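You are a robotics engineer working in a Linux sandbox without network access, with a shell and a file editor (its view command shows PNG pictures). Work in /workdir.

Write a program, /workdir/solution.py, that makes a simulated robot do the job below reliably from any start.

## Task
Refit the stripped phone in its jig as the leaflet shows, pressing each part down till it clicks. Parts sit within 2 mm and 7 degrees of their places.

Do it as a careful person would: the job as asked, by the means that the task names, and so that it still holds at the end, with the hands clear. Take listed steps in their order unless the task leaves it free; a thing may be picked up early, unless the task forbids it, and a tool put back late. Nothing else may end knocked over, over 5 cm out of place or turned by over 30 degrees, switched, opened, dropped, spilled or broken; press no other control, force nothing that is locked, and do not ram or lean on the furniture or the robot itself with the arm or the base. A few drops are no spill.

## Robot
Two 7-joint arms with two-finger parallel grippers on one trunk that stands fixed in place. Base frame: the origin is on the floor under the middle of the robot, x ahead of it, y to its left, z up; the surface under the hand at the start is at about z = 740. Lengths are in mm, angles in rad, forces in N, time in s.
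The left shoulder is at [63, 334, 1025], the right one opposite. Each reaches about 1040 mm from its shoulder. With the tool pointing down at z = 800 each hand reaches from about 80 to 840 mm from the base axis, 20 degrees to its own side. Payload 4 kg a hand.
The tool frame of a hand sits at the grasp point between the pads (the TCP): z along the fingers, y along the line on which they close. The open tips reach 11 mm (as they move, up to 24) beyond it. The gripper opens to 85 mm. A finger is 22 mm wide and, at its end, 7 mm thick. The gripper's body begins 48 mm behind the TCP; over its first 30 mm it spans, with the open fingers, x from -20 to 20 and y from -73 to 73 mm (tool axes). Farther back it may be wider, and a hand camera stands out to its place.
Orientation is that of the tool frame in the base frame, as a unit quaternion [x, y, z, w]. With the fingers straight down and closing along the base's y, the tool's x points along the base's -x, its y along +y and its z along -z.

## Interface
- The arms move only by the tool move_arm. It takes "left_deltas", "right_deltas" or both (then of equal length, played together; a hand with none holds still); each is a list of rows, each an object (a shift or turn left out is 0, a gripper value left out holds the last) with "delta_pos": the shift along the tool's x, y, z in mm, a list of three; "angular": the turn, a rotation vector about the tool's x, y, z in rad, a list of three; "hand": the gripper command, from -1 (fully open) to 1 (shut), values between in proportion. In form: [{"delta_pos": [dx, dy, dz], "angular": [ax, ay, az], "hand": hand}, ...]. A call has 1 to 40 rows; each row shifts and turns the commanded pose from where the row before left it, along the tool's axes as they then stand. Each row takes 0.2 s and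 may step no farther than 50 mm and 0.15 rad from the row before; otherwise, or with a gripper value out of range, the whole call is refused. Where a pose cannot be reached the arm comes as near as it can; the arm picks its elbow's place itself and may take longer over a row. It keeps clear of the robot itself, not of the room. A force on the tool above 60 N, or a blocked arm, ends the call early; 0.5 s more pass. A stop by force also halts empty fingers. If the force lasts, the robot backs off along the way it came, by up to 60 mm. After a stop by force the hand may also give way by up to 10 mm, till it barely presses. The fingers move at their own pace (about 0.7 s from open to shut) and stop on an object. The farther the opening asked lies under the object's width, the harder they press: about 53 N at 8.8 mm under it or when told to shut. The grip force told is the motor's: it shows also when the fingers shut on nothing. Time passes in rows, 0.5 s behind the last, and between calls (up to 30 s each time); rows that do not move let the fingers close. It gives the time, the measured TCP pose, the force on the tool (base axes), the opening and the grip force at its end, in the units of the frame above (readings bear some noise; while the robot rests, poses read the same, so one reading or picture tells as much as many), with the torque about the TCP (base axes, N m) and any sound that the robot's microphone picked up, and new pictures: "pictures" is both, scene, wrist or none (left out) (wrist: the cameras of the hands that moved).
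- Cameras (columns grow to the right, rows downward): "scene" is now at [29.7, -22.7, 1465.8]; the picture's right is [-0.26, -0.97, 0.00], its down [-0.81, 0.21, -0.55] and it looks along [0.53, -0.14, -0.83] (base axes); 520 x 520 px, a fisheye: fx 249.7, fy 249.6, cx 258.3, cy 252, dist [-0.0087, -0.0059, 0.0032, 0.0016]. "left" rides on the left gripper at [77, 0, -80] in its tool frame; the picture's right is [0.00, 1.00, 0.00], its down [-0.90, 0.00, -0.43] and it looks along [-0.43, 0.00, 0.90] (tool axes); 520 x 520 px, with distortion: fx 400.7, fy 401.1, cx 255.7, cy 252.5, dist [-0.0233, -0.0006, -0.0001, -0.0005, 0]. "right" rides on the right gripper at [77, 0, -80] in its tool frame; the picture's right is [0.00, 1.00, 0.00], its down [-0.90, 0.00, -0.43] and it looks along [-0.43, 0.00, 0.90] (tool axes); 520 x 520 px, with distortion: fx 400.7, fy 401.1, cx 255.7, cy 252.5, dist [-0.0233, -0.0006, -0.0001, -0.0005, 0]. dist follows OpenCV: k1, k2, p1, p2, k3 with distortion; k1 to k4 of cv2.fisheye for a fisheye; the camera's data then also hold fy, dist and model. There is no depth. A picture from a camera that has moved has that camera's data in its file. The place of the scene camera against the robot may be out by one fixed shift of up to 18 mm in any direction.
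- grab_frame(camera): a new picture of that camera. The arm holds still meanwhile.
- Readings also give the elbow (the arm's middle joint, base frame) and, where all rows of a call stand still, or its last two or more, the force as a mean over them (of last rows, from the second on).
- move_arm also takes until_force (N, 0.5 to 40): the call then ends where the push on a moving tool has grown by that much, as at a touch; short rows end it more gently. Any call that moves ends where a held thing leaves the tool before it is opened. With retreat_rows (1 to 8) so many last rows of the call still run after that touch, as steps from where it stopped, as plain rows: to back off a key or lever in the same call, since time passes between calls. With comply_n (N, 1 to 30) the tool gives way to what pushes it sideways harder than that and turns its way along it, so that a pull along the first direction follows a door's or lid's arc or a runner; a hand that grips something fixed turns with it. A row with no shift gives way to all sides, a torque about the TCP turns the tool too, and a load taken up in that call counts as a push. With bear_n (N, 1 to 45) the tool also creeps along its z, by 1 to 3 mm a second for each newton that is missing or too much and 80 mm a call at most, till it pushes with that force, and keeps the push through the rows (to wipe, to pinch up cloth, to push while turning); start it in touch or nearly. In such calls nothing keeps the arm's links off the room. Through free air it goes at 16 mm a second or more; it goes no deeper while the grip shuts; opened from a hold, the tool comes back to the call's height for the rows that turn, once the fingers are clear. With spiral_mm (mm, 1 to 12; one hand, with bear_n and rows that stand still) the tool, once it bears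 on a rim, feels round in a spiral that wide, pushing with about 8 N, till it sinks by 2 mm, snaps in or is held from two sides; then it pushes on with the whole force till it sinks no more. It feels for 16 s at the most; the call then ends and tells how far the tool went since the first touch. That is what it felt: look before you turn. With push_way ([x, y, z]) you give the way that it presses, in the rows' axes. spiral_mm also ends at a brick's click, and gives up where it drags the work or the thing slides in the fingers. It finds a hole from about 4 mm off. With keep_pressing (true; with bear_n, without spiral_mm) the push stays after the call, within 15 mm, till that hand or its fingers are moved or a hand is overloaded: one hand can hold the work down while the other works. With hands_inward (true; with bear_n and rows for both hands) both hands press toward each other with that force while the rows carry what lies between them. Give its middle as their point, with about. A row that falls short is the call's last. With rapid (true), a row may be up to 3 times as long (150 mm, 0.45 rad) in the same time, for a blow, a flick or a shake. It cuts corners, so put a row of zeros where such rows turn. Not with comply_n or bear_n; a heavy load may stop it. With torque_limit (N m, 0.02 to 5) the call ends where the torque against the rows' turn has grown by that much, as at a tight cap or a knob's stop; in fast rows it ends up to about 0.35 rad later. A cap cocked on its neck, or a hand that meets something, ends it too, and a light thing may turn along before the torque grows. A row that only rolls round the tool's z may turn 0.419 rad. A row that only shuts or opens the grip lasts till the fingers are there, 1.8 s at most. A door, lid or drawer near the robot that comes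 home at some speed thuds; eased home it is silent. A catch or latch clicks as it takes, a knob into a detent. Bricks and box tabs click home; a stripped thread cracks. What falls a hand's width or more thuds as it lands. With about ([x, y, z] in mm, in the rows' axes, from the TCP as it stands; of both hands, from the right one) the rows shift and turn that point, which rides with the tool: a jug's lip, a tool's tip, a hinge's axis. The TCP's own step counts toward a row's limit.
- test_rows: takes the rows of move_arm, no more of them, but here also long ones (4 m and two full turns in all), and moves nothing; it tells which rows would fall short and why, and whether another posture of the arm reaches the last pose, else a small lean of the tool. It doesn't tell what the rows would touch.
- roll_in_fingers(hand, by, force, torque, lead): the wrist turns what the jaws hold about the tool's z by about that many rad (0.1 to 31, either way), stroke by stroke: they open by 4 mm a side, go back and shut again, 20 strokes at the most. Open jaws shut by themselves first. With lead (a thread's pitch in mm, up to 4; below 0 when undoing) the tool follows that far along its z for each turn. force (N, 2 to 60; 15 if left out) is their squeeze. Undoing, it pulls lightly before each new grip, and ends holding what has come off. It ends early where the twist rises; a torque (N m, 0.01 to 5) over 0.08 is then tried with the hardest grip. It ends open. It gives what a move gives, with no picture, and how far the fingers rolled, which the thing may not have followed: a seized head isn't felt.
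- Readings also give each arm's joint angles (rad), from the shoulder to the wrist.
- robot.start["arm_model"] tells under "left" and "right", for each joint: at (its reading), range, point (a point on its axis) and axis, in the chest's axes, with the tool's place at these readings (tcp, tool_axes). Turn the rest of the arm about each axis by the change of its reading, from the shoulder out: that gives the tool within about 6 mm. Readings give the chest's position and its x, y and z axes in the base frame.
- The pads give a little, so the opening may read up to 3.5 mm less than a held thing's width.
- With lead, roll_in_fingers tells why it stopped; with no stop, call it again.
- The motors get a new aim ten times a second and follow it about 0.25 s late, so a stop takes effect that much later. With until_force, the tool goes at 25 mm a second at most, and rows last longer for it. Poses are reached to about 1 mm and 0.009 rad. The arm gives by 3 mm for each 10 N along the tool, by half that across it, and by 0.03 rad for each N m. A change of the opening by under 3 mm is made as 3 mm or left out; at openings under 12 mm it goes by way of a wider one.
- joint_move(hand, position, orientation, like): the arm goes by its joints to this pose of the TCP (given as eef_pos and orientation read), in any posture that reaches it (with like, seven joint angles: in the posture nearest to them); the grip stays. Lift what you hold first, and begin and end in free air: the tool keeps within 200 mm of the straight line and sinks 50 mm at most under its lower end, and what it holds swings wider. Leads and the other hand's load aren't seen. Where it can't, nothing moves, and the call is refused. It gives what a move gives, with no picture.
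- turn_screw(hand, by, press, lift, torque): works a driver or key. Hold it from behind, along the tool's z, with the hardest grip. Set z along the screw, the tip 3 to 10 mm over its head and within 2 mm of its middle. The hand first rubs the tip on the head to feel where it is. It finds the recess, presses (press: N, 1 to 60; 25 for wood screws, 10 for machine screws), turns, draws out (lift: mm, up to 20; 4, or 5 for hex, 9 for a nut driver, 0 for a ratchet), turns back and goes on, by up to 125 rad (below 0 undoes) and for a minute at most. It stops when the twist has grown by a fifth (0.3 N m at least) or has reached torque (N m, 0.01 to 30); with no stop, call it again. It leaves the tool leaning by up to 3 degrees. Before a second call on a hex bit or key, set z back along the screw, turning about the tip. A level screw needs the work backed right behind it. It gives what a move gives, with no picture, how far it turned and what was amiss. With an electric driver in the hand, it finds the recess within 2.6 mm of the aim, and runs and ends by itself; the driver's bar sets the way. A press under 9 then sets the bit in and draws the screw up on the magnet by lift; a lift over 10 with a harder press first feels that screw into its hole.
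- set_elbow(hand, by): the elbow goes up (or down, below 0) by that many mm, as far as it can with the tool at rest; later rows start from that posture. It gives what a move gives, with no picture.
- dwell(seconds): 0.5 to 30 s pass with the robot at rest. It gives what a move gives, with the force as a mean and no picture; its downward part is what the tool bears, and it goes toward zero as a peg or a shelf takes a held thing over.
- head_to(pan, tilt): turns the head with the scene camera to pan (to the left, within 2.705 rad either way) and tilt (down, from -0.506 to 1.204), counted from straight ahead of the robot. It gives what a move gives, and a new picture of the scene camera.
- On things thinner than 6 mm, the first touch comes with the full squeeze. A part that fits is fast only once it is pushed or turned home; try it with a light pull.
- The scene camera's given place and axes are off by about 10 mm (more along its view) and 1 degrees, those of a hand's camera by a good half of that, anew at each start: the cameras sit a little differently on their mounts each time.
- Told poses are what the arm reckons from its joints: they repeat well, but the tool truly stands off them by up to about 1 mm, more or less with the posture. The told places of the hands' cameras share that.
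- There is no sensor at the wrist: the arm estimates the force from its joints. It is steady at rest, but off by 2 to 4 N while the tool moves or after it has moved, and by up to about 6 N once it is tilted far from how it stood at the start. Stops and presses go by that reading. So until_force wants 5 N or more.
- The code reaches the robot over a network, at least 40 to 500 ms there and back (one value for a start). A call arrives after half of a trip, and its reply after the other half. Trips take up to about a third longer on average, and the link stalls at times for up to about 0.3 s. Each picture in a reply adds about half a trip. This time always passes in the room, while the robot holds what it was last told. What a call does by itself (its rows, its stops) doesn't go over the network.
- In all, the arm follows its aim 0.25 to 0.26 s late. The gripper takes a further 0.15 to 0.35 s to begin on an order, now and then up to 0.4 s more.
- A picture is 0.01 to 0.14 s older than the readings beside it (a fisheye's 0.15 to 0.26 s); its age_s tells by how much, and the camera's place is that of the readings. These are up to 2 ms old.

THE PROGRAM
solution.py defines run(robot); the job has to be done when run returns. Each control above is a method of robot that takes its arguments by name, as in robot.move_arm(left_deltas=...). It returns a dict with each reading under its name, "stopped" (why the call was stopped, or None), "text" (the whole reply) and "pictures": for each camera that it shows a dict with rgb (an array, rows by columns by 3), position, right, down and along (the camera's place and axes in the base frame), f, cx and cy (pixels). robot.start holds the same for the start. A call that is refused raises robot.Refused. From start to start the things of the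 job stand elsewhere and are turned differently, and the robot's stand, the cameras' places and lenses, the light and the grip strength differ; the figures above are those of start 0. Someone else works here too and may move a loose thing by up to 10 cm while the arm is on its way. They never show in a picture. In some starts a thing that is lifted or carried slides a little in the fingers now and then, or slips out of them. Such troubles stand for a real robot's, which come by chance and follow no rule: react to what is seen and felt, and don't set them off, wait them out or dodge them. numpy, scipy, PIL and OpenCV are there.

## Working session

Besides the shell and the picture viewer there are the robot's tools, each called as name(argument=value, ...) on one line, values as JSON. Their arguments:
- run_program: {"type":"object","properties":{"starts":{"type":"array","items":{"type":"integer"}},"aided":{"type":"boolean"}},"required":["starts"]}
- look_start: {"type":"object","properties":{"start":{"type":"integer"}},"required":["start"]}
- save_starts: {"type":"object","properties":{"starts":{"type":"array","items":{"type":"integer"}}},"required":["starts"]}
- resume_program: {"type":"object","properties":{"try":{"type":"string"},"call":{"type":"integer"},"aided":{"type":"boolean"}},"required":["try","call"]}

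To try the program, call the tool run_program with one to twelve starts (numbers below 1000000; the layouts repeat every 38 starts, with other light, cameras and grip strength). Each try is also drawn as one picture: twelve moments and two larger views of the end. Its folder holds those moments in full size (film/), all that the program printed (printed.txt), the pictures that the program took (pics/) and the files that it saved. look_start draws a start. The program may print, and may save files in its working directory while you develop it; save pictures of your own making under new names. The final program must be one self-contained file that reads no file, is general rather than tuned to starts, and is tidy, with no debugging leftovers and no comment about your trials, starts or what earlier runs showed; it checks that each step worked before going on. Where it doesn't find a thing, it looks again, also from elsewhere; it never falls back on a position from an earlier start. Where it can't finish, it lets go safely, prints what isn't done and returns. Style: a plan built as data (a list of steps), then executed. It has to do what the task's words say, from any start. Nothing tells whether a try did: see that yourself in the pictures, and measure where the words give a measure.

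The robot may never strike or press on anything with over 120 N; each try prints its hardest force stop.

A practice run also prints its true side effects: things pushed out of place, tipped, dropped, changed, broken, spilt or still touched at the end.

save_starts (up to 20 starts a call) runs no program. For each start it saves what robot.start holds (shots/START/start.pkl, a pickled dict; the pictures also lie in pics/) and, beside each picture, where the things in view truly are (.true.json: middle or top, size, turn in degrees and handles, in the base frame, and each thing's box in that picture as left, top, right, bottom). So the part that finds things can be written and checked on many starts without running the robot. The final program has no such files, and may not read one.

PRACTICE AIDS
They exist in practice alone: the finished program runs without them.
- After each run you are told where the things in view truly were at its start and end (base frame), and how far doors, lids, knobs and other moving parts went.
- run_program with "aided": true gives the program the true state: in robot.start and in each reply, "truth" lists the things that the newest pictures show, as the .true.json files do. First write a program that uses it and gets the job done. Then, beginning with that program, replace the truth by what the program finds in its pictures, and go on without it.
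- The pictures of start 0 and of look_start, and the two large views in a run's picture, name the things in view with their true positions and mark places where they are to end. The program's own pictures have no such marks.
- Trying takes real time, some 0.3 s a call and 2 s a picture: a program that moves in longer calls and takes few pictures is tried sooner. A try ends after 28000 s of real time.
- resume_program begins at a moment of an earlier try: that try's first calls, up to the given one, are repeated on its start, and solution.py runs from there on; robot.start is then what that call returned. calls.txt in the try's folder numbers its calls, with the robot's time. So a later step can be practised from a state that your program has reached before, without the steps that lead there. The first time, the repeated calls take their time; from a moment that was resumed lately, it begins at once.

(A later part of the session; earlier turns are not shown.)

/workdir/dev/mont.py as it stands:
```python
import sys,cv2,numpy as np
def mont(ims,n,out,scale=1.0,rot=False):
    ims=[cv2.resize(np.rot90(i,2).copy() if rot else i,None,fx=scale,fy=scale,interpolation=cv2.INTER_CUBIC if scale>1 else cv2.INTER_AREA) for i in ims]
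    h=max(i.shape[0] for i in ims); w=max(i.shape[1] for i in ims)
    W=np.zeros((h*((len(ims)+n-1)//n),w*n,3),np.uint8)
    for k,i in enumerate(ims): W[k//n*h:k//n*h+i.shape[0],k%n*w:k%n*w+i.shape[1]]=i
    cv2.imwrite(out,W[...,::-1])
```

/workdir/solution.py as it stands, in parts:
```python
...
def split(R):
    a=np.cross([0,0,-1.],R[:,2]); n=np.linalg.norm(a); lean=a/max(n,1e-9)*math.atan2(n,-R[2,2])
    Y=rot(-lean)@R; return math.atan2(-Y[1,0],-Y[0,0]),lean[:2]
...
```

View /tmp/a.png

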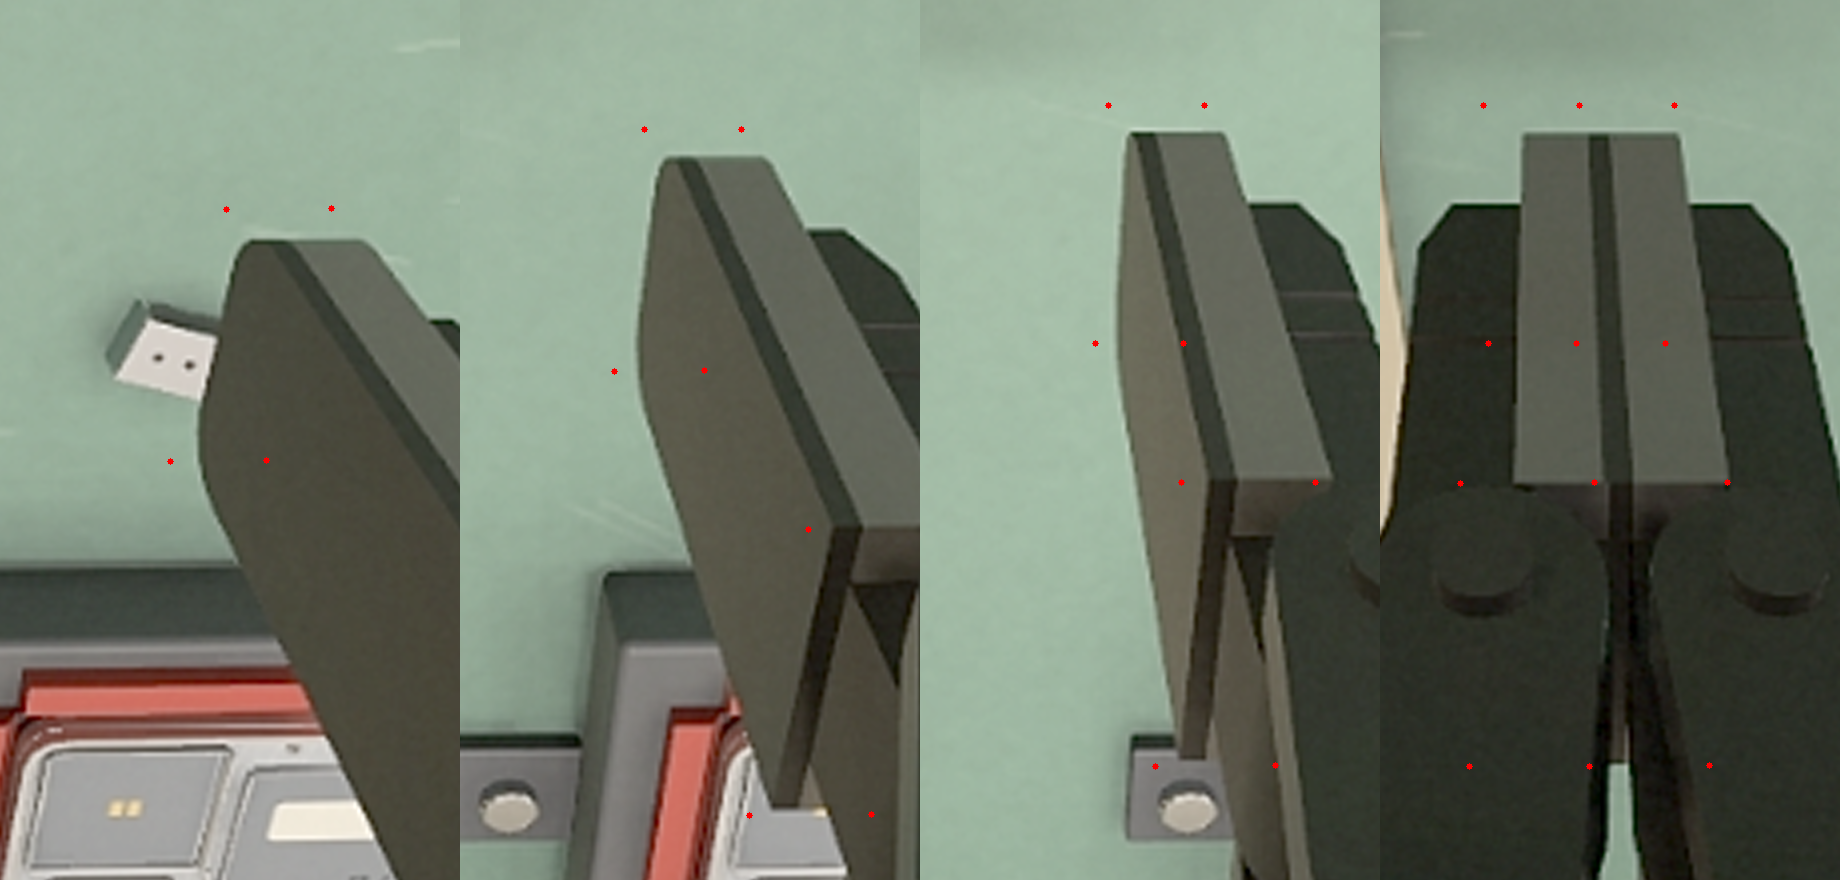

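View /tmp/b.png

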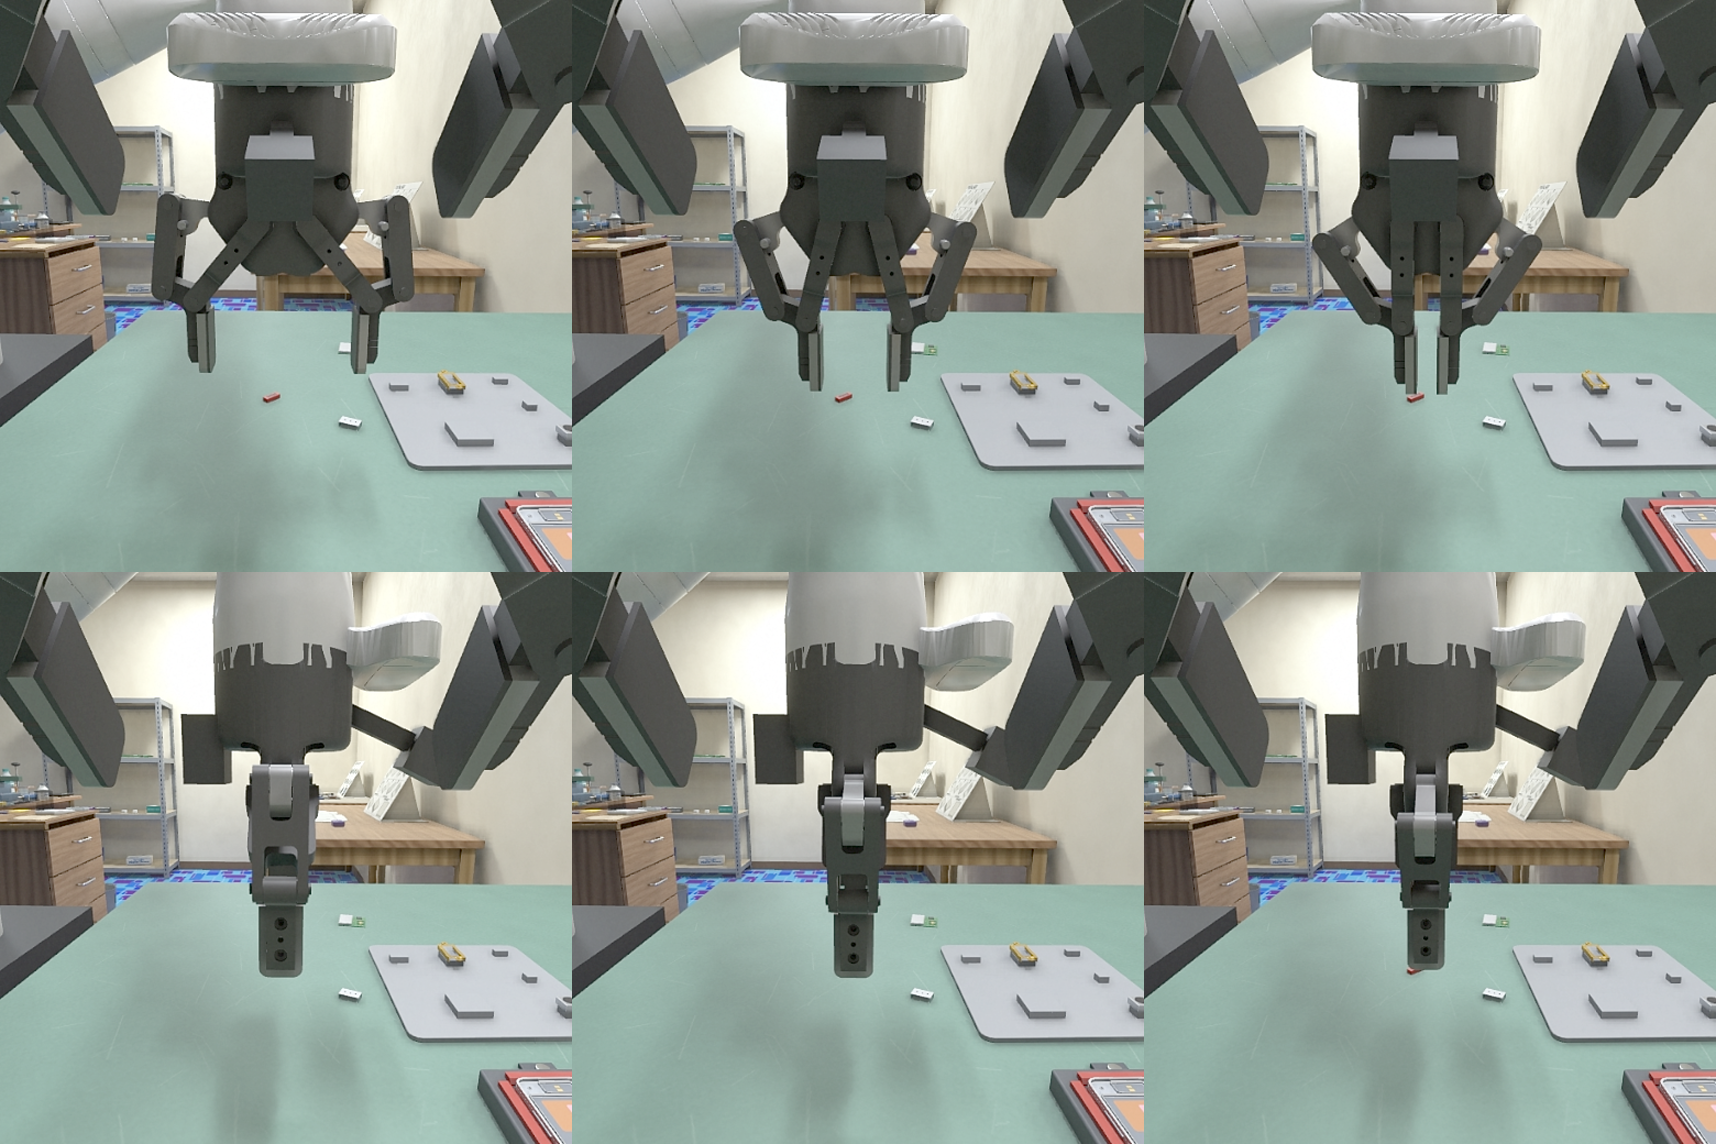

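```bash
mkdir -p /workdir/dev/src; cd /workdir
cat > dev/src/00_head.py <<'EOF'
"""Refit the stripped phone in its jig, part by part, in the leaflet's order.

Every thing is known by a small model made of coloured blocks.  The hand cameras
are calibrated on the phone and on the fingers, a survey finds the parts, and each
one is measured from close by, picked, measured again in the fingers against its
pocket, set in and pressed till it clicks.  Parts that lie askew, upside down or
too far out are first laid flat on a free spot of the mat.
Lengths are in mm, angles in rad, forces in N; poses are 4 x 4 matrices.
"""
import math
from collections import namedtuple
from functools import cached_property, lru_cache

import cv2
import numpy as np
from scipy.spatial.transform import Rotation

PI = math.pi
UP = np.array([0.0, 0.0, 1.0])


# ---------------------------------------------------------------- poses

def pose(shift=(0, 0, 0), turn=(0, 0, 0)):
    """The pose with this shift and this rotation vector."""
    result = np.eye(4)
    result[:3, :3] = cv2.Rodrigues(np.array(turn, float))[0]
    result[:3, 3] = shift
    return result


def flat(x, y, z, yaw=0.0):
    return pose((x, y, z), (0, 0, yaw))


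def nudge(values):
    """A small change of pose, given as three shifts and three turns."""
    return pose(values[:3], values[3:6])


def inverse(frame):
    return np.linalg.inv(frame)


def carry(frame, points):
    return np.asarray(points, float) @ frame[:3, :3].T + frame[:3, 3]


def turn_of(frame):
    return Rotation.from_matrix(frame[:3, :3]).as_rotvec()


def yaw_of(frame):
    return math.atan2(frame[1, 0], frame[0, 0])


def tilt_of(frame):
    return math.acos(np.clip(frame[2, 2], -1, 1))


def wrap(angle, period=2 * PI):
    return (angle + period / 2) % period - period / 2


def norm(vectors):
    return np.linalg.norm(vectors, axis=-1)


EOF
cat > dev/src/10_shape.py <<'EOF'
# ---------------------------------------------------------------- shapes

Piece = namedtuple("Piece", "colour outline low high solid")


def block(colour, x, y, z):
    """A box over these ranges; with a single height, a mark painted on a face."""
    low, high = z if isinstance(z, tuple) else (z, z)
    outline = np.array([(x[0], y[0]), (x[1], y[0]), (x[1], y[1]), (x[0], y[1])], float)
    return Piece(colour, outline, low, high, high > low)


def disc(colour, x, y, radius, z):
    """A round mark."""
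    angles = np.arange(12) * PI / 6
    return Piece(colour, np.c_[np.cos(angles), np.sin(angles)] * radius * 1.02 + (x, y), z, z, False)


def span(middle, size):
    return middle - size / 2, middle + size / 2


class Boxes:
    """Solid boxes, each given by its lower and upper corner in one frame."""

    def __init__(self, corners):
        self.corners = np.array(corners, float).reshape(-1, 2, 3)

    def gap(self, points):
        """How far each point lies outside the nearest box (below 0: inside)."""
        beyond = np.maximum(self.corners[:, 0] - points[:, None], points[:, None] - self.corners[:, 1])
        return (norm(np.maximum(beyond, 0)) + np.minimum(beyond.max(2), 0)).min(1, initial=1e3)

    def hide(self, points, eye, margin):
        """Which points the boxes, grown by the margin, hide from the eye."""
        ray = (eye - points + 1e-9)[:, None]
        one = (self.corners[:, 0] - margin - points[:, None]) / ray
        two = (self.corners[:, 1] + margin - points[:, None]) / ray
        enter, leave = np.minimum(one, two).max(2), np.maximum(one, two).min(2)
        return ((enter < leave) & (leave > 0) & (enter < 1)).any(1)

    def skin(self, step):
        """Points spread over the faces of the boxes."""
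        points = []
        for low, high in self.corners:
            axes = [np.linspace(a, b, 2 + int((b - a) / step)) for a, b in zip(low, high)]
            grid = np.stack(np.meshgrid(*axes), -1).reshape(-1, 3)
            points.append(grid[(np.isclose(grid, low) | np.isclose(grid, high)).any(1)])
        return np.concatenate(points)


class Shape:
    """A thing made of pieces, with its origin under its middle; later pieces cover earlier ones."""

    def __init__(self, *pieces, rounding=0.0):
        self.pieces, self.rounding = pieces, rounding
        self.solids = Boxes([[(*p.outline.min(0), p.low), (*p.outline.max(0), p.high)] for p in pieces if p.solid])
        corners = np.concatenate([p.outline for p in pieces])
        self.low, self.high = corners.min(0), corners.max(0)
        self.size = self.high - self.low
        self.height = max(p.high for p in pieces)

    def top(self, places):
        """The uppermost piece at each place (-1: none) and its height."""
        index, height = np.full(len(places), -1), np.full(len(places), -1e3)
        for number, piece in enumerate(self.pieces):
            side = np.roll(piece.outline, -1, 0) - piece.outline
            away = places[:, None] - piece.outline
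            inside = (side[:, 0] * away[..., 1] >= side[:, 1] * away[..., 0]).all(1) & (piece.high >= height - 0.01)
            index[inside], height[inside] = number, piece.high
        return index, height

    @cached_property
    def edges(self):
        """Points on the edges, their directions, their weights and the step of colour across them."""
        step = max(0.8, self.size.sum() / 110)
        rows = []
        for number, piece in enumerate(self.pieces):
            for start, end in zip(piece.outline, np.roll(piece.outline, -1, 0)):
                length = norm(end - start)
                along = (end - start) / length
                out = np.array([along[1], -along[0]])
                spare = min(max(0.7, self.rounding), length / 2) if len(piece.outline) == 4 else length / 2
                places = start + along * np.linspace(spare, length - spare, 1 + int((length - 2 * spare) / step))[:, None]
                inner, outer = self.top(places - 0.2 * out), self.top(places + 0.2 * out)
                for place, own, other, level in zip(places, inner[0], outer[0], outer[1]):
                    beside = self.pieces[other].colour if other >= 0 and abs(level - piece.high) < 0.7 else None
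                    if own != number or beside == piece.colour:
                        continue
                    change = np.subtract(COLOURS[piece.colour][0], COLOURS[beside][0]) if beside else np.zeros(3)
                    rows.append([*place, piece.high, *along, 0, 1.0, *change / max(norm(change), 1e-9)])
                    if piece.high - piece.low > 1.5 and level <= piece.low + 0.1:
                        rows.append([*place, piece.low, *along, 0, 0.25, 0, 0, 0])
        rows = np.array(rows)
        return rows[:, :3], rows[:, 3:6], rows[:, 6], rows[:, 7:]


EOF
cat > dev/src/20_picture.py <<'EOF'
# ---------------------------------------------------------------- pictures

def sample(image, pixels):
    """The image's values at these pixels; 0 outside it."""
    spots = np.ascontiguousarray(pixels, np.float32).reshape(-1, 2)
    count = len(spots)
    spots = np.concatenate([spots, np.zeros((-count % 512, 2), np.float32)]).reshape(-1, 512, 2)
    values = cv2.remap(image, spots, None, cv2.INTER_LINEAR)
    return values.reshape(-1, *image.shape[2:])[:count].reshape(*pixels.shape[:-1], *image.shape[2:])


class Camera:
    """What is learnt about a hand camera: how it truly sits, where the fingers are, its colour cast."""

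    def __init__(self):
        self.offset = np.eye(4)
        self.fingers = inverse(CAMERA_MOUNT)
        self.gain = np.ones(3, np.float32)


class Picture:
    def __init__(self, data, camera, opening):
        self.data, self.camera, self.opening = data, camera, opening
        left, _, right = np.linalg.svd(np.c_[data["right"], data["down"], data["along"]])
        self.told = pose(data["position"])
        self.told[:3, :3] = left @ right
        self.image = cv2.GaussianBlur(data["rgb"].astype(np.float32), (0, 0), 0.6) * camera.gain

    @property
    def frame(self):
        return self.told @ self.camera.offset

    def pixels(self, points):
        """Where points given in the camera's frame show."""
        depth = np.maximum(points[..., 2], 1.0)
        x, y = np.clip(points[..., 0] / depth, -2, 2), np.clip(points[..., 1] / depth, -2, 2)
        k1, k2, p1, p2, k3 = self.data["dist"]
        r = x * x + y * y
        bend = 1 + r * (k1 + r * (k2 + r * k3))
        return np.stack([self.data["f"] * (x * bend + 2 * p1 * x * y + p2 * (r + 2 * x * x)) + self.data["cx"],
                         self.data["fy"] * (y * bend + p1 * (r + 2 * y * y) + 2 * p2 * x * y) + self.data["cy"]], -1)

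    def within(self, pixels, border):
        return ((pixels > border) & (pixels < np.array(self.image.shape[1::-1]) - 1 - border)).all(-1)

    def behind_hand(self, points, margin):
        """Which points, given in the camera's frame, the gripper hides."""
        to_hand = inverse(self.camera.fingers)
        return gripper(round(self.opening, 1)).hide(carry(to_hand, points), to_hand[:3, 3], margin)


def find_edges(picture, shape, seen, reach, cover=None):
    """Look for the shape's visible edges within reach (pixels) of where the pose 'seen' puts them.

    Gives the edges' points, their normals in the picture, where along these they were found,
    their weights, and their strengths (about 0 to 1)."""
    points, along, weight, change = shape.edges
    eye = inverse(seen)[:3, 3]
    in_camera = carry(seen, points)
    pixels = picture.pixels(in_camera)
    keep = picture.within(pixels, reach + 3) & ~shape.solids.hide(points, eye, -0.12)
    if not isinstance(shape, Fingers):
        keep &= ~picture.behind_hand(in_camera, 0.5)
    if cover is not None:
        keep &= ~cover(picture, in_camera)
    points, weight, change, pixels = points[keep], weight[keep], change[keep], pixels[keep]
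    way = picture.pixels(carry(seen, points + 0.5 * along[keep])) - pixels
    way /= norm(way)[:, None] + 1e-9
    normal = np.c_[-way[:, 1], way[:, 0]]
    if not len(points):
        return points, normal, weight, weight, weight
    steps = np.arange(-reach - 1.5, reach + 1.6, 0.5)
    line = pixels[:, None] + steps[:, None] * normal[:, None]
    profile = sum(sample(picture.image, line + side * way[:, None]) for side in (-1, 0, 1)) / 3
    slope = profile[:, 4:] - profile[:, :-4]
    rise = np.where(change.any(1)[:, None], np.maximum((slope * change[:, None]).sum(2), 0), norm(slope))
    steps = steps[2:-2]
    peak = (rise[:, 1:-1] >= rise[:, :-2]) & (rise[:, 1:-1] > rise[:, 2:])
    merit = peak * np.sqrt(rise[:, 1:-1]) * np.exp(-0.5 * (steps[1:-1] / reach) ** 2)
    rows, best = np.arange(len(points)), merit.argmax(1) + 1
    before, at, after = rise[rows, best - 1], rise[rows, best], rise[rows, best + 1]
    shift = steps[best] + 0.25 * np.clip((before - after) / np.minimum(before - 2 * at + after, -1e-6), -1, 1)
    strength = peak.any(1) * at ** 2 / (at ** 2 + 14.0 ** 2)
    return points, normal, (pixels * normal).sum(1) + shift, weight, strength


def adjust(views, poses, spread, reaches=(4, 3, 2, 1.5), cover=None):
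    """Fit unknowns, each within about its spread of 0, so that shapes lie on the edges in pictures.

    views lists (picture, shape); poses(values) gives each shape's pose in that picture's camera.
    Gives the values and, for each view, the share of the visible edges that is met."""
    spread = np.array(spread, float)
    values = np.zeros(len(spread))
    for reach in reaches:
        found = [find_edges(picture, shape, seen, reach, cover) for (picture, shape), seen in zip(views, poses(values))]

        def misses(trial):
            return np.concatenate([(picture.pixels(carry(seen, points)) * normal).sum(1) - target for
                                   (picture, _), seen, (points, normal, target, _, _) in zip(views, poses(trial), found)])

        miss = misses(values)
        slopes = np.stack([misses(values + 1e-4 * unit * spread) - miss for unit in np.eye(len(spread))], 1) / 1e-4
        trust = np.concatenate([weight * strength for *_, weight, strength in found])
        change = np.zeros(len(spread))
        for _ in range(4):
            weighted = slopes.T * trust / (1 + ((miss + slopes @ change) / (0.3 * reach)) ** 2) ** 2
            change = -np.linalg.solve(weighted @ slopes + np.eye(len(spread)), weighted @ miss + values / spread)
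        values = values + change * spread
    met = np.split(trust * np.exp(-0.5 * (misses(values) / 0.7) ** 2), np.cumsum([len(f[0]) for f in found])[:-1])
    return values, np.array([good.sum() / (f[3].sum() + 3) for good, f in zip(met, found)])


EOF
cat > dev/src/15_models.py <<'EOF'
# ---------------------------------------------------------------- the hand

CAMERA_MOUNT = np.array([[0, -0.9025, -0.4308, 77], [1, 0, 0, 0], [0, -0.4308, 0.9025, -80], [0, 0, 0, 1]])


def tip_depth(opening):
    """How far the finger tips reach beyond the TCP: they swing on links 57.5 mm long."""
    return math.sqrt(57.5 ** 2 - (opening / 2 - 5.5) ** 2) - 33.0


@lru_cache(maxsize=None)
def gripper(opening):
    """The fingers and their links, in the tool's frame."""
    half, tip = opening / 2, tip_depth(opening)
    one = [[(-11, half, tip - 37.5), (11, half + 7, tip)],
           [(-8, half + 7, tip - 37.5), (8, half + 13, tip - 4)],
           [(-19, half - 2, tip - 60), (19, half + 31, tip - 34)]]
    return Boxes(one + [[(low[0], -high[1], low[2]), (high[0], -low[1], high[2])] for low, high in one])


class Fingers:
    """The outline of the finger pads against the table, as the hand's camera sees it."""
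    solids = Boxes([])

    def __init__(self, opening):
        half, tip = opening / 2, tip_depth(opening)
        rows = []
        for side in (-1, 1):
            rows += [(-11, side * half, z, 0, 0, side) for z in np.arange(tip - 26, tip - 5)]
            rows += [(x, side * half, tip, side, 0, 0) for x in np.arange(-6, 7)]
            rows += [(10.2, side * (half + y), tip - 1.3, 0, 1, 0) for y in np.arange(1.5, 5.6, 0.4)]
        rows = np.array(rows, float)
        self.edges = rows[:, :3], rows[:, 3:], np.ones(len(rows)), np.zeros((len(rows), 3))


# ---------------------------------------------------------------- the things

COLOURS = {
    "floor": ((95, 95, 95),), "tape": ((180, 172, 150),), "copper": ((170, 100, 55),), "pink": ((195, 130, 140),),
    "gold": ((190, 150, 80),), "red": ((170, 55, 45),), "black": ((50, 50, 50),),
}


def contacts(x, y):
    return [block("gold", span(x + side * 1.38, 1.85), span(y, 3.2), 0) for side in (-1, 1)]


PHONE = Shape(
    block("floor", (-75, 75), (-34, 34), 0),
    block("tape", (-18, 36), (10.4, 19.6), 0), block("tape", (-18, 36), (-19.6, -10.4), 0),
    block("copper", (-60.8, -38.6), (-29, -1), 0), block("pink", (-57.3, -48.1), (-16.7, -7.5), 0),
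    *contacts(-60, 22), *contacts(-43, 22), *contacts(-70.5, -13), *contacts(60, 21.5), *contacts(60, 3), *contacts(60, -19),
    rounding=1.5)
EOF
cat > dev/lib.py <<'EOF'
import glob,pickle,sys
sys.path.insert(0,'/workdir/dev')
from mont import mont
for _f in sorted(glob.glob('/workdir/dev/src/*.py')): exec(compile(open(_f).read(),_f,'exec'))
np.set_printoptions(precision=2,suppress=True,linewidth=200)
def ortho(pic,frame,w,h,s,z=0):
    u=(np.arange(int(w*s))+.5)/s-w/2; v=h/2-(np.arange(int(h*s))+.5)/s
    X=np.stack([*np.meshgrid(u,v),np.full((len(v),len(u)),z)],-1)
    m=pic.pixels(carry(inverse(pic.frame)@frame,X)).astype(np.float32)
    return cv2.remap(pic.data['rgb'],m,None,cv2.INTER_CUBIC)
def ticks(o,w,h,S,st=5):
    o=o.copy()
    for u in range(-200,200,st):
        x=int((u+w/2)*S); y=int((h/2-u)*S)
        if 0<=x<o.shape[1]: cv2.line(o,(x,0),(x,6),(0,255,255),1); cv2.putText(o,str(u),(x-8,17),0,.35,(0,255,255))
        if 0<=y<o.shape[0]: cv2.line(o,(0,y),(6,y),(0,255,255),1); cv2.putText(o,str(u),(8,y+4),0,.35,(0,255,255))
    return o
def overlay(pic,shape,seen,half=60,S=4,gamma=.8,dots=True):
    P=shape.edges[0]; c=pic.pixels(carry(seen,P.mean(0)))
    M=np.array([[S,0,S*(half-c[0])],[0,S,S*(half-c[1])]],float)
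    im=cv2.warpAffine(((pic.data['rgb']/255.)**gamma*255).astype(np.uint8),M,(int(2*half*S),)*2,flags=cv2.INTER_CUBIC)
    if dots:
        pts,n,t,w,st=find_edges(pic,shape,seen,1.5); u=pic.pixels(carry(seen,pts)); r=abs((u*n).sum(1)-t)
        for q,a,b in zip(u,r,st): cv2.circle(im,tuple(np.round((q-c+half)*S).astype(int)),1,(0,255,0) if a<.7 and b>.4 else (255,0,255),-1)
    return im
EOF
cat > dev/g1.py <<'EOF'
exec(open('/workdir/dev/lib.py').read())
def calib(raws,ph0):
    cam=Camera(); pics=[Picture(p,cam,p.get('opening',85)) for p in raws]
    seens=[]
    for p in pics:
        best=None
        for dx in range(-9,10,3):
            for dy in range(-9,10,3):
                s0=inverse(p.frame)@ph0@pose((dx,dy,0))
                v,m=adjust([(p,PHONE)],lambda v:[s0@nudge(v)],[4,4,4,.02,.02,.02],(8,5,3,2))
                if best is None or m[0]>best[0]: best=(m[0],s0@nudge(v))
        seens.append(best[1])
    from scipy.optimize import least_squares
    P=PHONE.edges[0][::20]
    def res(x): return np.r_[np.concatenate([(carry(inverse(p.told@nudge(x[:6]))@ph0@nudge(x[6:]),P)-carry(s,P)).ravel() for p,s in zip(pics,seens)]),x[8]*3]
    x=least_squares(res,np.zeros(12),x_scale=[1,1,1,.01,.01,.01]*2).x
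    v,m=adjust([(p,PHONE) for p in pics],lambda v:[inverse(p.told@nudge((x+v)[:6]))@ph0@nudge((x+v)[6:]) for p in pics],[2,2,2,.01,.01,.01,2,2,.1,.01,.01,.01],(3,2,2,1.5))
    x=x+v; print(x*[1,1,1,1e3,1e3,1e3,1,1,1,1e3,1e3,1e3],m); cam.offset=nudge(x[:6]); return cam,ph0@nudge(x[6:])
if __name__=='__main__':
    D={}
    for run,side,ph in (('007_start23','right',(626,-5)),('008_start23','left',(626,-5)),('006_start8','right',(626,45))):
        L=[p for p in pickle.load(open(f'runs/{run}/log.pkl','rb')) if p['side']==side]
        R=[p for p in L if p['tag'].startswith('ph')]
        if len(R)>6: R=R[::3]
        D[run]=calib(R,flat(*ph,760,-PI/2)); 
    pickle.dump({k:(c.offset,p) for k,(c,p) in D.items()},open('dev/cams.pkl','wb'))
EOF
time python3 dev/g1.py
```

```text
[  10.28    4.86    5.47    5.75  -92.12  178.42    0.87    1.16    0.11   -3.89    9.96 -206.42] [0.39 0.19 0.33 0.39]
[ -2.44   2.43   1.     6.31  -2.85 -13.04  -3.13  -3.62   0.43   9.24   3.16  17.36] [0.33 0.24 0.3  0.3 ]
[  0.95   8.51  -2.59  22.26 -24.57  -4.74  -1.34   0.38   5.63  -4.84   1.12  -0.69] [0.22 0.09 0.24 0.18 0.19 0.29 0.14 0.35]
real	0m8.407s
user	0m8.345s
sys	0m0.171s
```

```bash
cd /workdir; sed -i 's/normal = np.c_\[-way\[:, 1\], way\[:, 0\]\]/normal = np.c_[way[:, 1], -way[:, 0]]/' dev/src/20_picture.py; time python3 dev/g1.py
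```

```text
[ -16.14   -0.07    4.54  -31.01   72.36 -122.64   -1.59   -0.93   -0.33  -53.86  -24.9   134.27] [0.44 0.33 0.41 0.35]
[-3.59  3.13  0.31  9.45 -5.48  0.93 -1.27 -1.78  0.01  4.86 -2.83  5.2 ] [0.84 0.78 0.73 0.64]
[-3.78  2.5   4.66  7.45  0.79  0.77 -2.26 -0.09 -0.48  1.63 -2.1   1.59] [0.61 0.81 0.6  0.68 0.56 0.64 0.73 0.7 ]
real	0m7.472s
user	0m7.562s
sys	0m0.100s
```

```bash
cd /workdir; sed -i 's/range(-9,10,3)/range(-12,13,2)/g; s/(8,5,3,2))/(6,4,3,2,2))/; s/        seens.append(best\[1\])/        seens.append(best[1]); print(round(best[0],2),end=" ")/' dev/g1.py; time python3 dev/g1.py
```

```text
0.69 0.57 0.58 0.52 [ -3.08   2.3   -0.54   1.52  -4.48 -40.01   1.62   0.41   0.24 -12.14   2.35  30.56] [0.57 0.47 0.4  0.42]
0.82 0.79 0.74 0.64 [-3.39  3.16  0.33  9.99 -6.9   8.6  -1.26 -1.77 -0.02  5.59 -3.58 -2.47] [0.83 0.78 0.74 0.64]
0.81 0.85 0.74 0.75 0.66 0.85 0.77 0.85 [-3.62  1.56  4.82  0.67 -0.25  1.41 -2.16 -0.08 -0.47 -1.2  -3.43  0.69] [0.36 0.82 0.73 0.63 0.54 0.75 0.71 0.78]
real	0m27.657s
user	0m27.741s
sys	0m0.116s
```

```bash
cd /workdir; cat > /tmp/t.py <<'EOF'
exec(open('/workdir/dev/lib.py').read())
C=pickle.load(open('dev/cams.pkl','rb'))
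cam=Camera(); cam.offset,ph=C['007_start23']
L=[p for p in pickle.load(open(f'runs/007_start23/log.pkl','rb')) if p['tag']=='phone' and p['side']=='right']
P=[Picture(p,cam,85) for p in L]
mont([overlay(p,PHONE,inverse(p.frame)@ph,260,1.5) for p in P],2,'/tmp/a.png')
EOF
python3 /tmp/t.py
```

```text
(no output)
```

View /tmp/a.png

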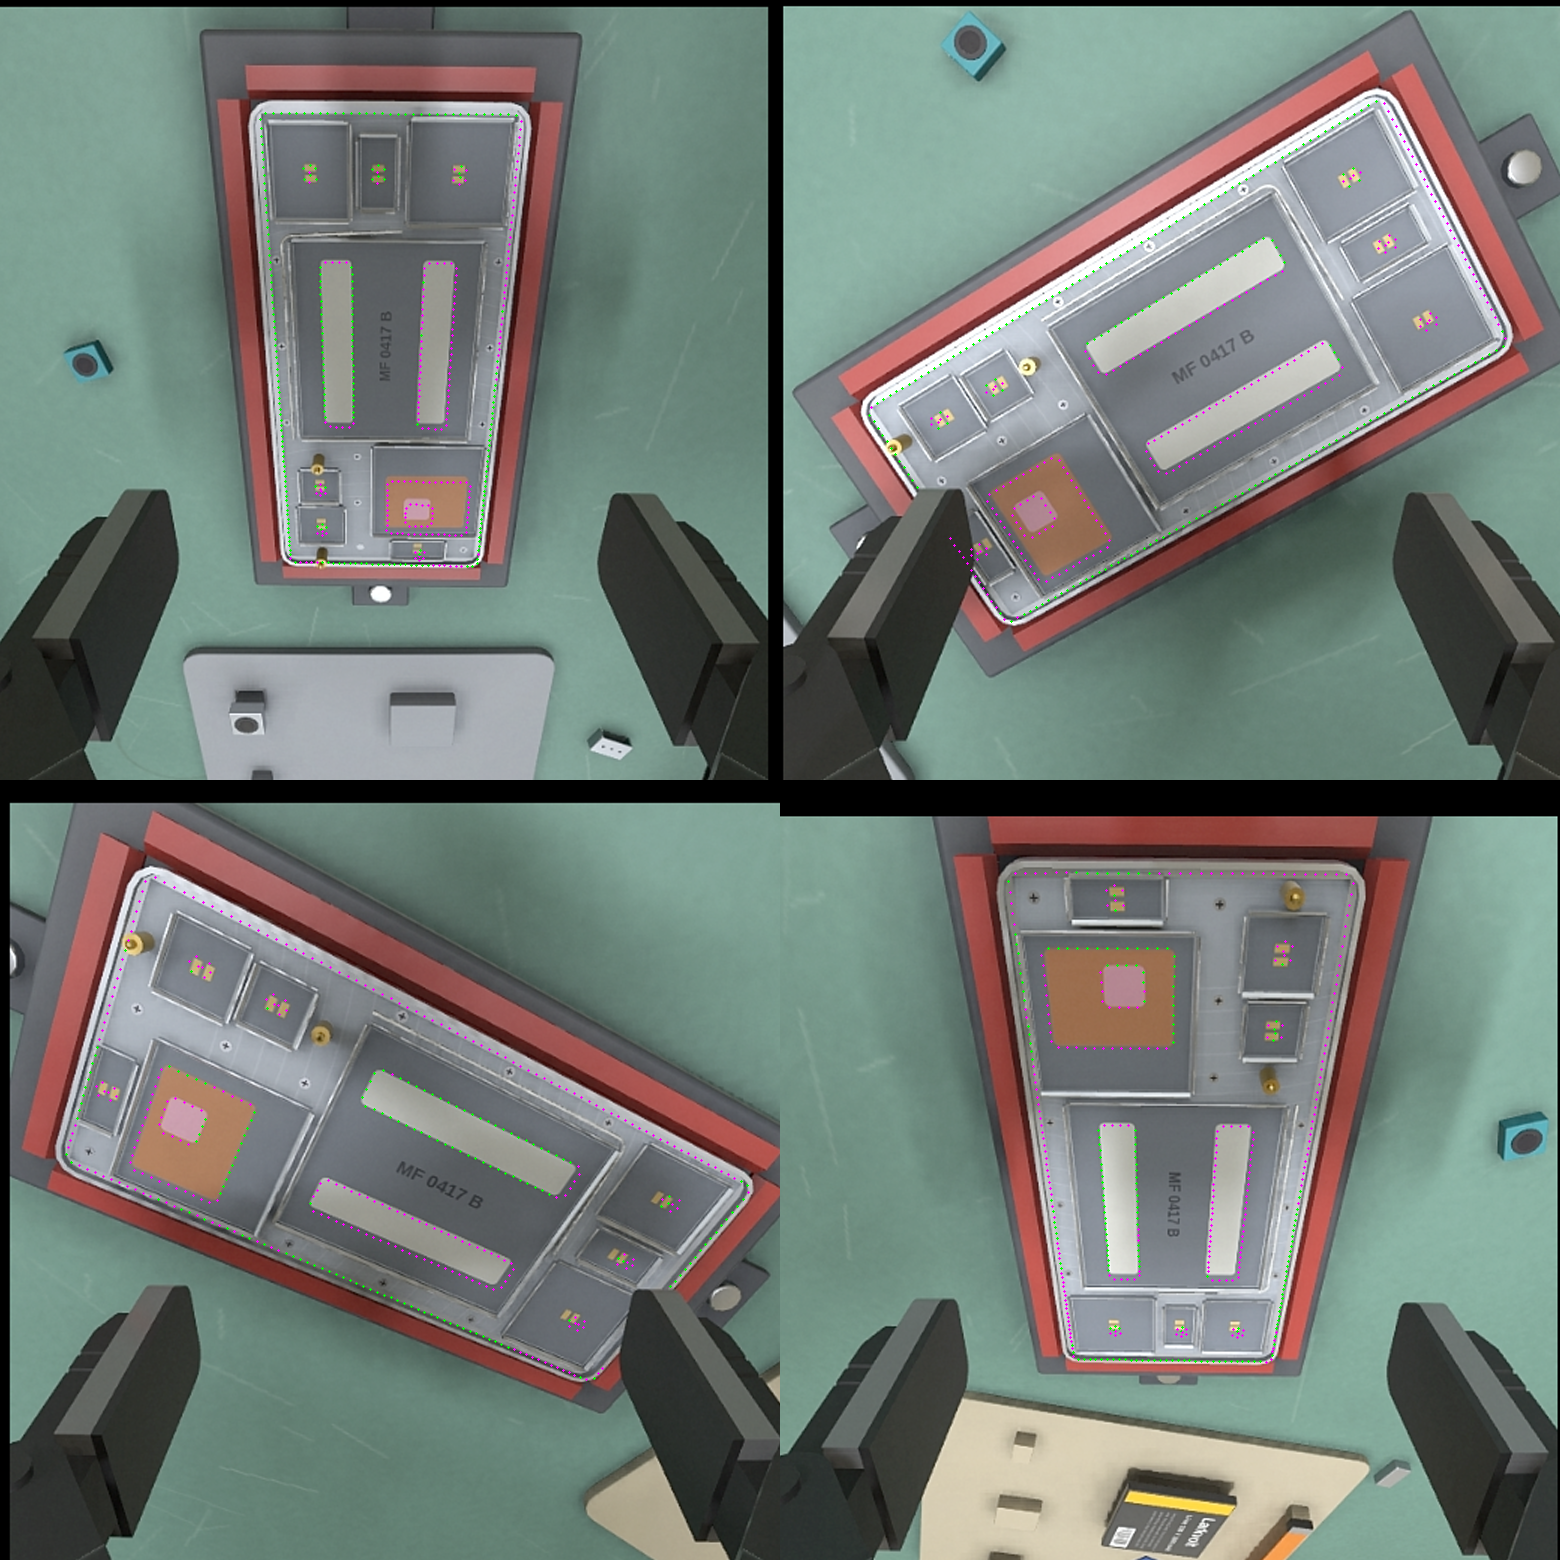

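```bash
cd /workdir; python3 - <<'EOF'
s=open('dev/src/10_shape.py').read()
s=s.replace("if own != number or beside == piece.colour:","if own != number or beside == piece.colour or not (beside or piece.solid):")
open('dev/src/10_shape.py','w').write(s)
s=open('dev/src/15_models.py').read()
s=s.replace("""    block("floor", (-75, 75), (-34, 34), 0),
""","""    block("floor", (-75, 75), (-34, 34), 0),
    *[block("red", (-78, 78), span(side * 42.2, 6), (-1, 0)) for side in (-1, 1)],
    *[block("red", span(side * 83.2, 6), (-37, 37), (-1, 0)) for side in (-1, 1)],
""")
open('dev/src/15_models.py','w').write(s)
EOF
sed -i 's/range(-12,13,2)/range(-12,13,3)/g' dev/g1.py; time python3 dev/g1.py
```

```text
0.85 0.82 0.72 0.54 [ -5.49   1.    -3.01 -13.06  11.17 -47.46   1.49   0.14   0.12   3.46   0.91  40.72] [0.83 0.76 0.56 0.76]
0.86 0.82 0.62 0.81 [-3.92  2.7   0.48  6.14 -3.43 -6.3  -1.32 -1.79 -0.03  0.22 -2.25 12.13] [0.85 0.81 0.63 0.8 ]
0.78 0.71 0.6 0.53 0.53 0.49 0.67 0.62 [-2.42  1.02  3.46 -5.73 -6.17  9.14 -2.45 -0.    1.04  0.46 -5.46 -7.92] [0.56 0.68 0.75 0.74 0.17 0.57 0.46 0.65]
real	0m18.828s
user	0m18.912s
sys	0m0.116s
```

```bash
cd /workdir; python3 - <<'EOF'
s=open('dev/src/10_shape.py').read()
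s=s.replace('''    def __init__(self, *pieces, rounding=0.0):
        self.pieces, self.rounding = pieces, rounding
''','''    def __init__(self, *pieces, rounding=0.0, symmetry=1, grounds=("mat", "grey", "beige")):
        self.pieces, self.rounding, self.symmetry, self.grounds = pieces, rounding, symmetry, grounds
        self.colours = sorted({piece.colour for piece in pieces})
''')
s=s.replace('''        return rows[:, :3], rows[:, 3:6], rows[:, 6], rows[:, 7:]
''','''        return rows[:, :3], rows[:, 3:6], rows[:, 6], rows[:, 7:]

    @lru_cache(maxsize=None)
    def pattern(self, cell):
        """The look from above as weights on a chart's layers: one for each colour, two for edges."""
        rim = max(2.5, 1.5 * cell)
        half = int((norm(np.maximum(-self.low, self.high)) + 2 * rim) / cell)
        fine = (np.arange(3 * (2 * half + 1)) - 3 * half - 1) * cell / 3
        index = self.top(np.stack(np.meshgrid(fine, fine), -1).reshape(-1, 2))[0].reshape(len(fine), -1)
        away = cv2.distanceTransform((index < 0).astype(np.uint8), cv2.DIST_L2, 3) * cell / 3
        layers = []
        for colour in self.colours:
            own = np.isin(index, [n for n, piece in enumerate(self.pieces) if piece.colour == colour])
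            near = cv2.distanceTransform((~own).astype(np.uint8), cv2.DIST_L2, 3) * cell / 3
            ring = (away > 0.5 * rim) & (near < 1.8 * rim)
            layers.append((own / max(own.sum(), 1) ** 0.5, ring))
        inside, outside = sum(own.sum() for own, _ in layers), sum(ring.sum() for _, ring in layers)
        layers = [cv2.resize(own / inside - 0.6 * ring / outside, (2 * half + 1,) * 2, interpolation=cv2.INTER_AREA) * 9
                  for own, ring in layers]
        points, along, weight, _ = (values[self.edges[2] == 1] for values in self.edges)
        columns, rows = np.round(points[:, :2] / cell + half).astype(int).T
        for part in (along[:, 1] ** 2 - along[:, 0] ** 2, -2 * along[:, 0] * along[:, 1]):
            layers.append(np.zeros_like(layers[0]))
            np.add.at(layers[-1], (rows, columns), part / len(points))
        return np.dstack(layers).astype(np.float32)

    @lru_cache(maxsize=None)
    def turned_pattern(self, cell, yaw):
        layers = self.pattern(cell)
        half = len(layers) // 2
        spin = cv2.getRotationMatrix2D((half, half), -math.degrees(yaw), 1)
        layers = np.dstack([cv2.warpAffine(layer, spin, layer.shape) for layer in np.moveaxis(layers, 2, 0)])
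        layers[..., -2:] = layers[..., -2:] @ flat(0, 0, 0, 2 * yaw)[:2, :2].T
        return layers
''')
open('dev/src/10_shape.py','w').write(s)
s=open('dev/src/20_picture.py').read()
s=s.replace('''def find_edges(''','''def tones(rgb):
    """Brightness and two measures of hue, on a log scale."""
    red, green, blue = np.moveaxis(np.log(np.asarray(rgb, np.float32) + 15), -1, 0)
    return np.stack([(red + green + blue) / 3, red - green, blue - green], -1)


class Chart:
    """Pictures laid out on a plane, a cell to a pixel; each cell comes from the picture that sees it best."""

    def __init__(self, pictures, plane, size, cell, cover=None):
        self.plane, self.cell = plane, cell
        self.axes = [np.arange(-int(s / 2 / cell), int(s / 2 / cell) + 1) * cell for s in size]
        grid = np.stack(np.meshgrid(*self.axes, 0.0), -1).reshape(-1, 3)
        rgb, nearest = np.zeros((len(grid), 3), np.float32), np.full(len(grid), np.inf)
        for picture in pictures:
            points = carry(inverse(picture.frame) @ plane, grid)
            pixels, distance = picture.pixels(points), norm(points)
            use = np.flatnonzero(picture.within(pixels, 1) & (distance < nearest))
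            use = use[~picture.behind_hand(points[use], 1.0)]
            if cover is not None:
                use = use[~cover(picture, points[use])]
            if len(use):
                blur = 0.4 * cell * picture.data["f"] / np.median(distance[use])
                rgb[use], nearest[use] = sample(cv2.GaussianBlur(picture.image, (0, 0), blur), pixels[use]), distance[use]
        self.rgb = rgb.reshape(len(self.axes[1]), -1, 3)
        self.seen = np.isfinite(nearest).reshape(self.rgb.shape[:2])
        self.tones, self.matches = tones(self.rgb), {}

    def match(self, colour):
        """How well each cell agrees with a colour, from 0 to 1."""
        if colour not in self.matches:
            rgb, light, hue = COLOURS[colour]
            miss = (((self.tones - tones(rgb)) / np.float32([light, hue, hue])) ** 2).sum(2)
            self.matches[colour] = self.seen / (1 + miss / 8) ** 2
        return self.matches[colour]

    @cached_property
    def grain(self):
        """How strongly, and which way, the colour changes at each cell."""
        light = np.log(self.rgb + 40)
        dx, dy = cv2.Sobel(light, -1, 1, 0) / 8, cv2.Sobel(light, -1, 0, 1) / 8
        xx, yy, xy = (cv2.GaussianBlur((a * b).sum(2), (0, 0), 0.6) for a, b in ((dx, dx), (dy, dy), (dx, dy)))
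        scale = cv2.erode(self.seen.astype(np.uint8), np.ones((5, 5))) / (xx + yy + 0.05 ** 2)
        return [(xx - yy) * scale, 2 * xy * scale]

    def spot(self, shape, count=1, yaws=None):
        """The best places for a shape lying with its top in the plane, as (score, pose)."""
        if yaws is None:
            steps = max(6, round(norm(shape.size) * 1.2 / self.cell / shape.symmetry))
            yaws = np.arange(steps) * 2 * PI / shape.symmetry / steps
        ground = np.max([self.match(colour) for colour in shape.grounds], 0)
        layers = np.dstack([self.match(colour) - ground for colour in shape.colours] + self.grain).astype(np.float32)
        half = len(shape.pattern(self.cell)) // 2
        layers = np.pad(layers, ((half, half), (half, half), (0, 0)))
        scores = np.array([cv2.matchTemplate(layers, shape.turned_pattern(self.cell, yaw), cv2.TM_CCORR) for yaw in yaws])
        best, found = scores.max(0) * self.seen, []
        for _ in range(count):
            row, column = np.unravel_index(best.argmax(), best.shape)
            place = flat(self.axes[0][column], self.axes[1][row], -shape.face, yaws[scores[:, row, column].argmax()])
            found.append((float(best[row, column]), self.plane @ place))
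            cv2.circle(best, (int(column), int(row)), int(0.6 * shape.size.max() / self.cell), -9.0, -1)
        return found


def find_edges(''')
open('dev/src/20_picture.py','w').write(s)
s=open('dev/src/10_shape.py').read()
s=s.replace("        self.height = max(p.high for p in pieces)\n","""        self.height = max(p.high for p in pieces)
        index, height = self.top(self.low + self.size * np.mgrid[0.025:1:0.05, 0.025:1:0.05].reshape(2, -1).T)
        self.face = height[index >= 0].mean()
""")
open('dev/src/10_shape.py','w').write(s)
s=open('dev/src/15_models.py').read()
a=s.index('COLOURS = {'); b=s.index('def contacts')
s=s[:a]+'''COLOURS = {
    "mat": ((100, 135, 115), 0.35, 0.05), "grey": ((150, 150, 155), 0.3, 0.04), "beige": ((190, 170, 130), 0.3, 0.05),
    "floor": ((115, 115, 118), 0.35, 0.06), "tape": ((185, 180, 165), 0.25, 0.06), "copper": ((175, 110, 65), 0.3, 0.12),
    "pink": ((195, 140, 155), 0.3, 0.08), "gold": ((200, 165, 90), 0.3, 0.12), "red": ((175, 65, 55), 0.3, 0.17),
    "black": ((45, 45, 48), 0.35, 0.08),
}


'''+s[b:]
s=s.replace("    rounding=1.5)","    rounding=1.5, grounds=(\"mat\",))")
open('dev/src/15_models.py','w').write(s)
s=open('dev/g1.py').read()
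a=s.index("        best=None"); b=s.index("        seens.append")
s=s[:a]+"""        sc,f=Chart([p],ph0,(220,140),1.0).spot(PHONE,1,tuple(np.arange(-4,5)*0.012))[0]
        s0=inverse(p.frame)@f
        v,m=adjust([(p,PHONE)],lambda v:[s0@nudge(v)],[4,4,4,.02,.02,.02],(6,4,3,2,2)); best=(m[0],s0@nudge(v)); print(round(sc,2),end='/')
"""+s[b:]
s=s.replace("cam=Camera(); pics","cam=Camera(); cam.gain=matgain(raws); pics").replace("(c.offset,p)","(c.offset,c.gain,p)")
open('dev/g1.py','w').write(s)
EOF
cat >> dev/lib.py <<'EOF'
def matgain(raws):
    px=np.concatenate([p['rgb'][::4,::4].reshape(-1,3) for p in raws]).astype(float)
    t=tones(px); k=(t[:,1]<-0.12)&(t[:,1]>-0.5)&(t[:,2]<0.05)&(px[:,1]>60)
    return np.float32(COLOURS['mat'][0]/np.median(px[k],0))
EOF
time python3 dev/g1.py
```

```text
1.34/0.85 1.31/0.82 1.25/0.72 1.38/0.55 [ -4.68   1.23  -2.92 -10.17   6.05 -28.94   1.6    0.22  -0.01   2.46  -2.26  21.77] [0.83 0.78 0.56 0.77]
1.38/0.87 1.4/0.82 1.39/0.68 1.5/0.82 [-4.    2.74  0.47  6.28 -2.92 -7.39 -1.33 -1.8  -0.    0.01 -2.61 13.37] [0.86 0.81 0.63 0.8 ]
1.38/0.78 0.82/0.72 1.37/0.74 1.06/0.53 1.03/0.77 0.76/0.51 1.01/0.67 1.32/0.64 [-3.55  1.36  4.7  -2.03 -0.78  1.92 -2.11 -0.03 -0.19 -0.56 -1.13  0.09] [0.5  0.76 0.76 0.63 0.65 0.59 0.68 0.83]
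real	0m6.522s
user	0m6.447s
sys	0m0.205s
```

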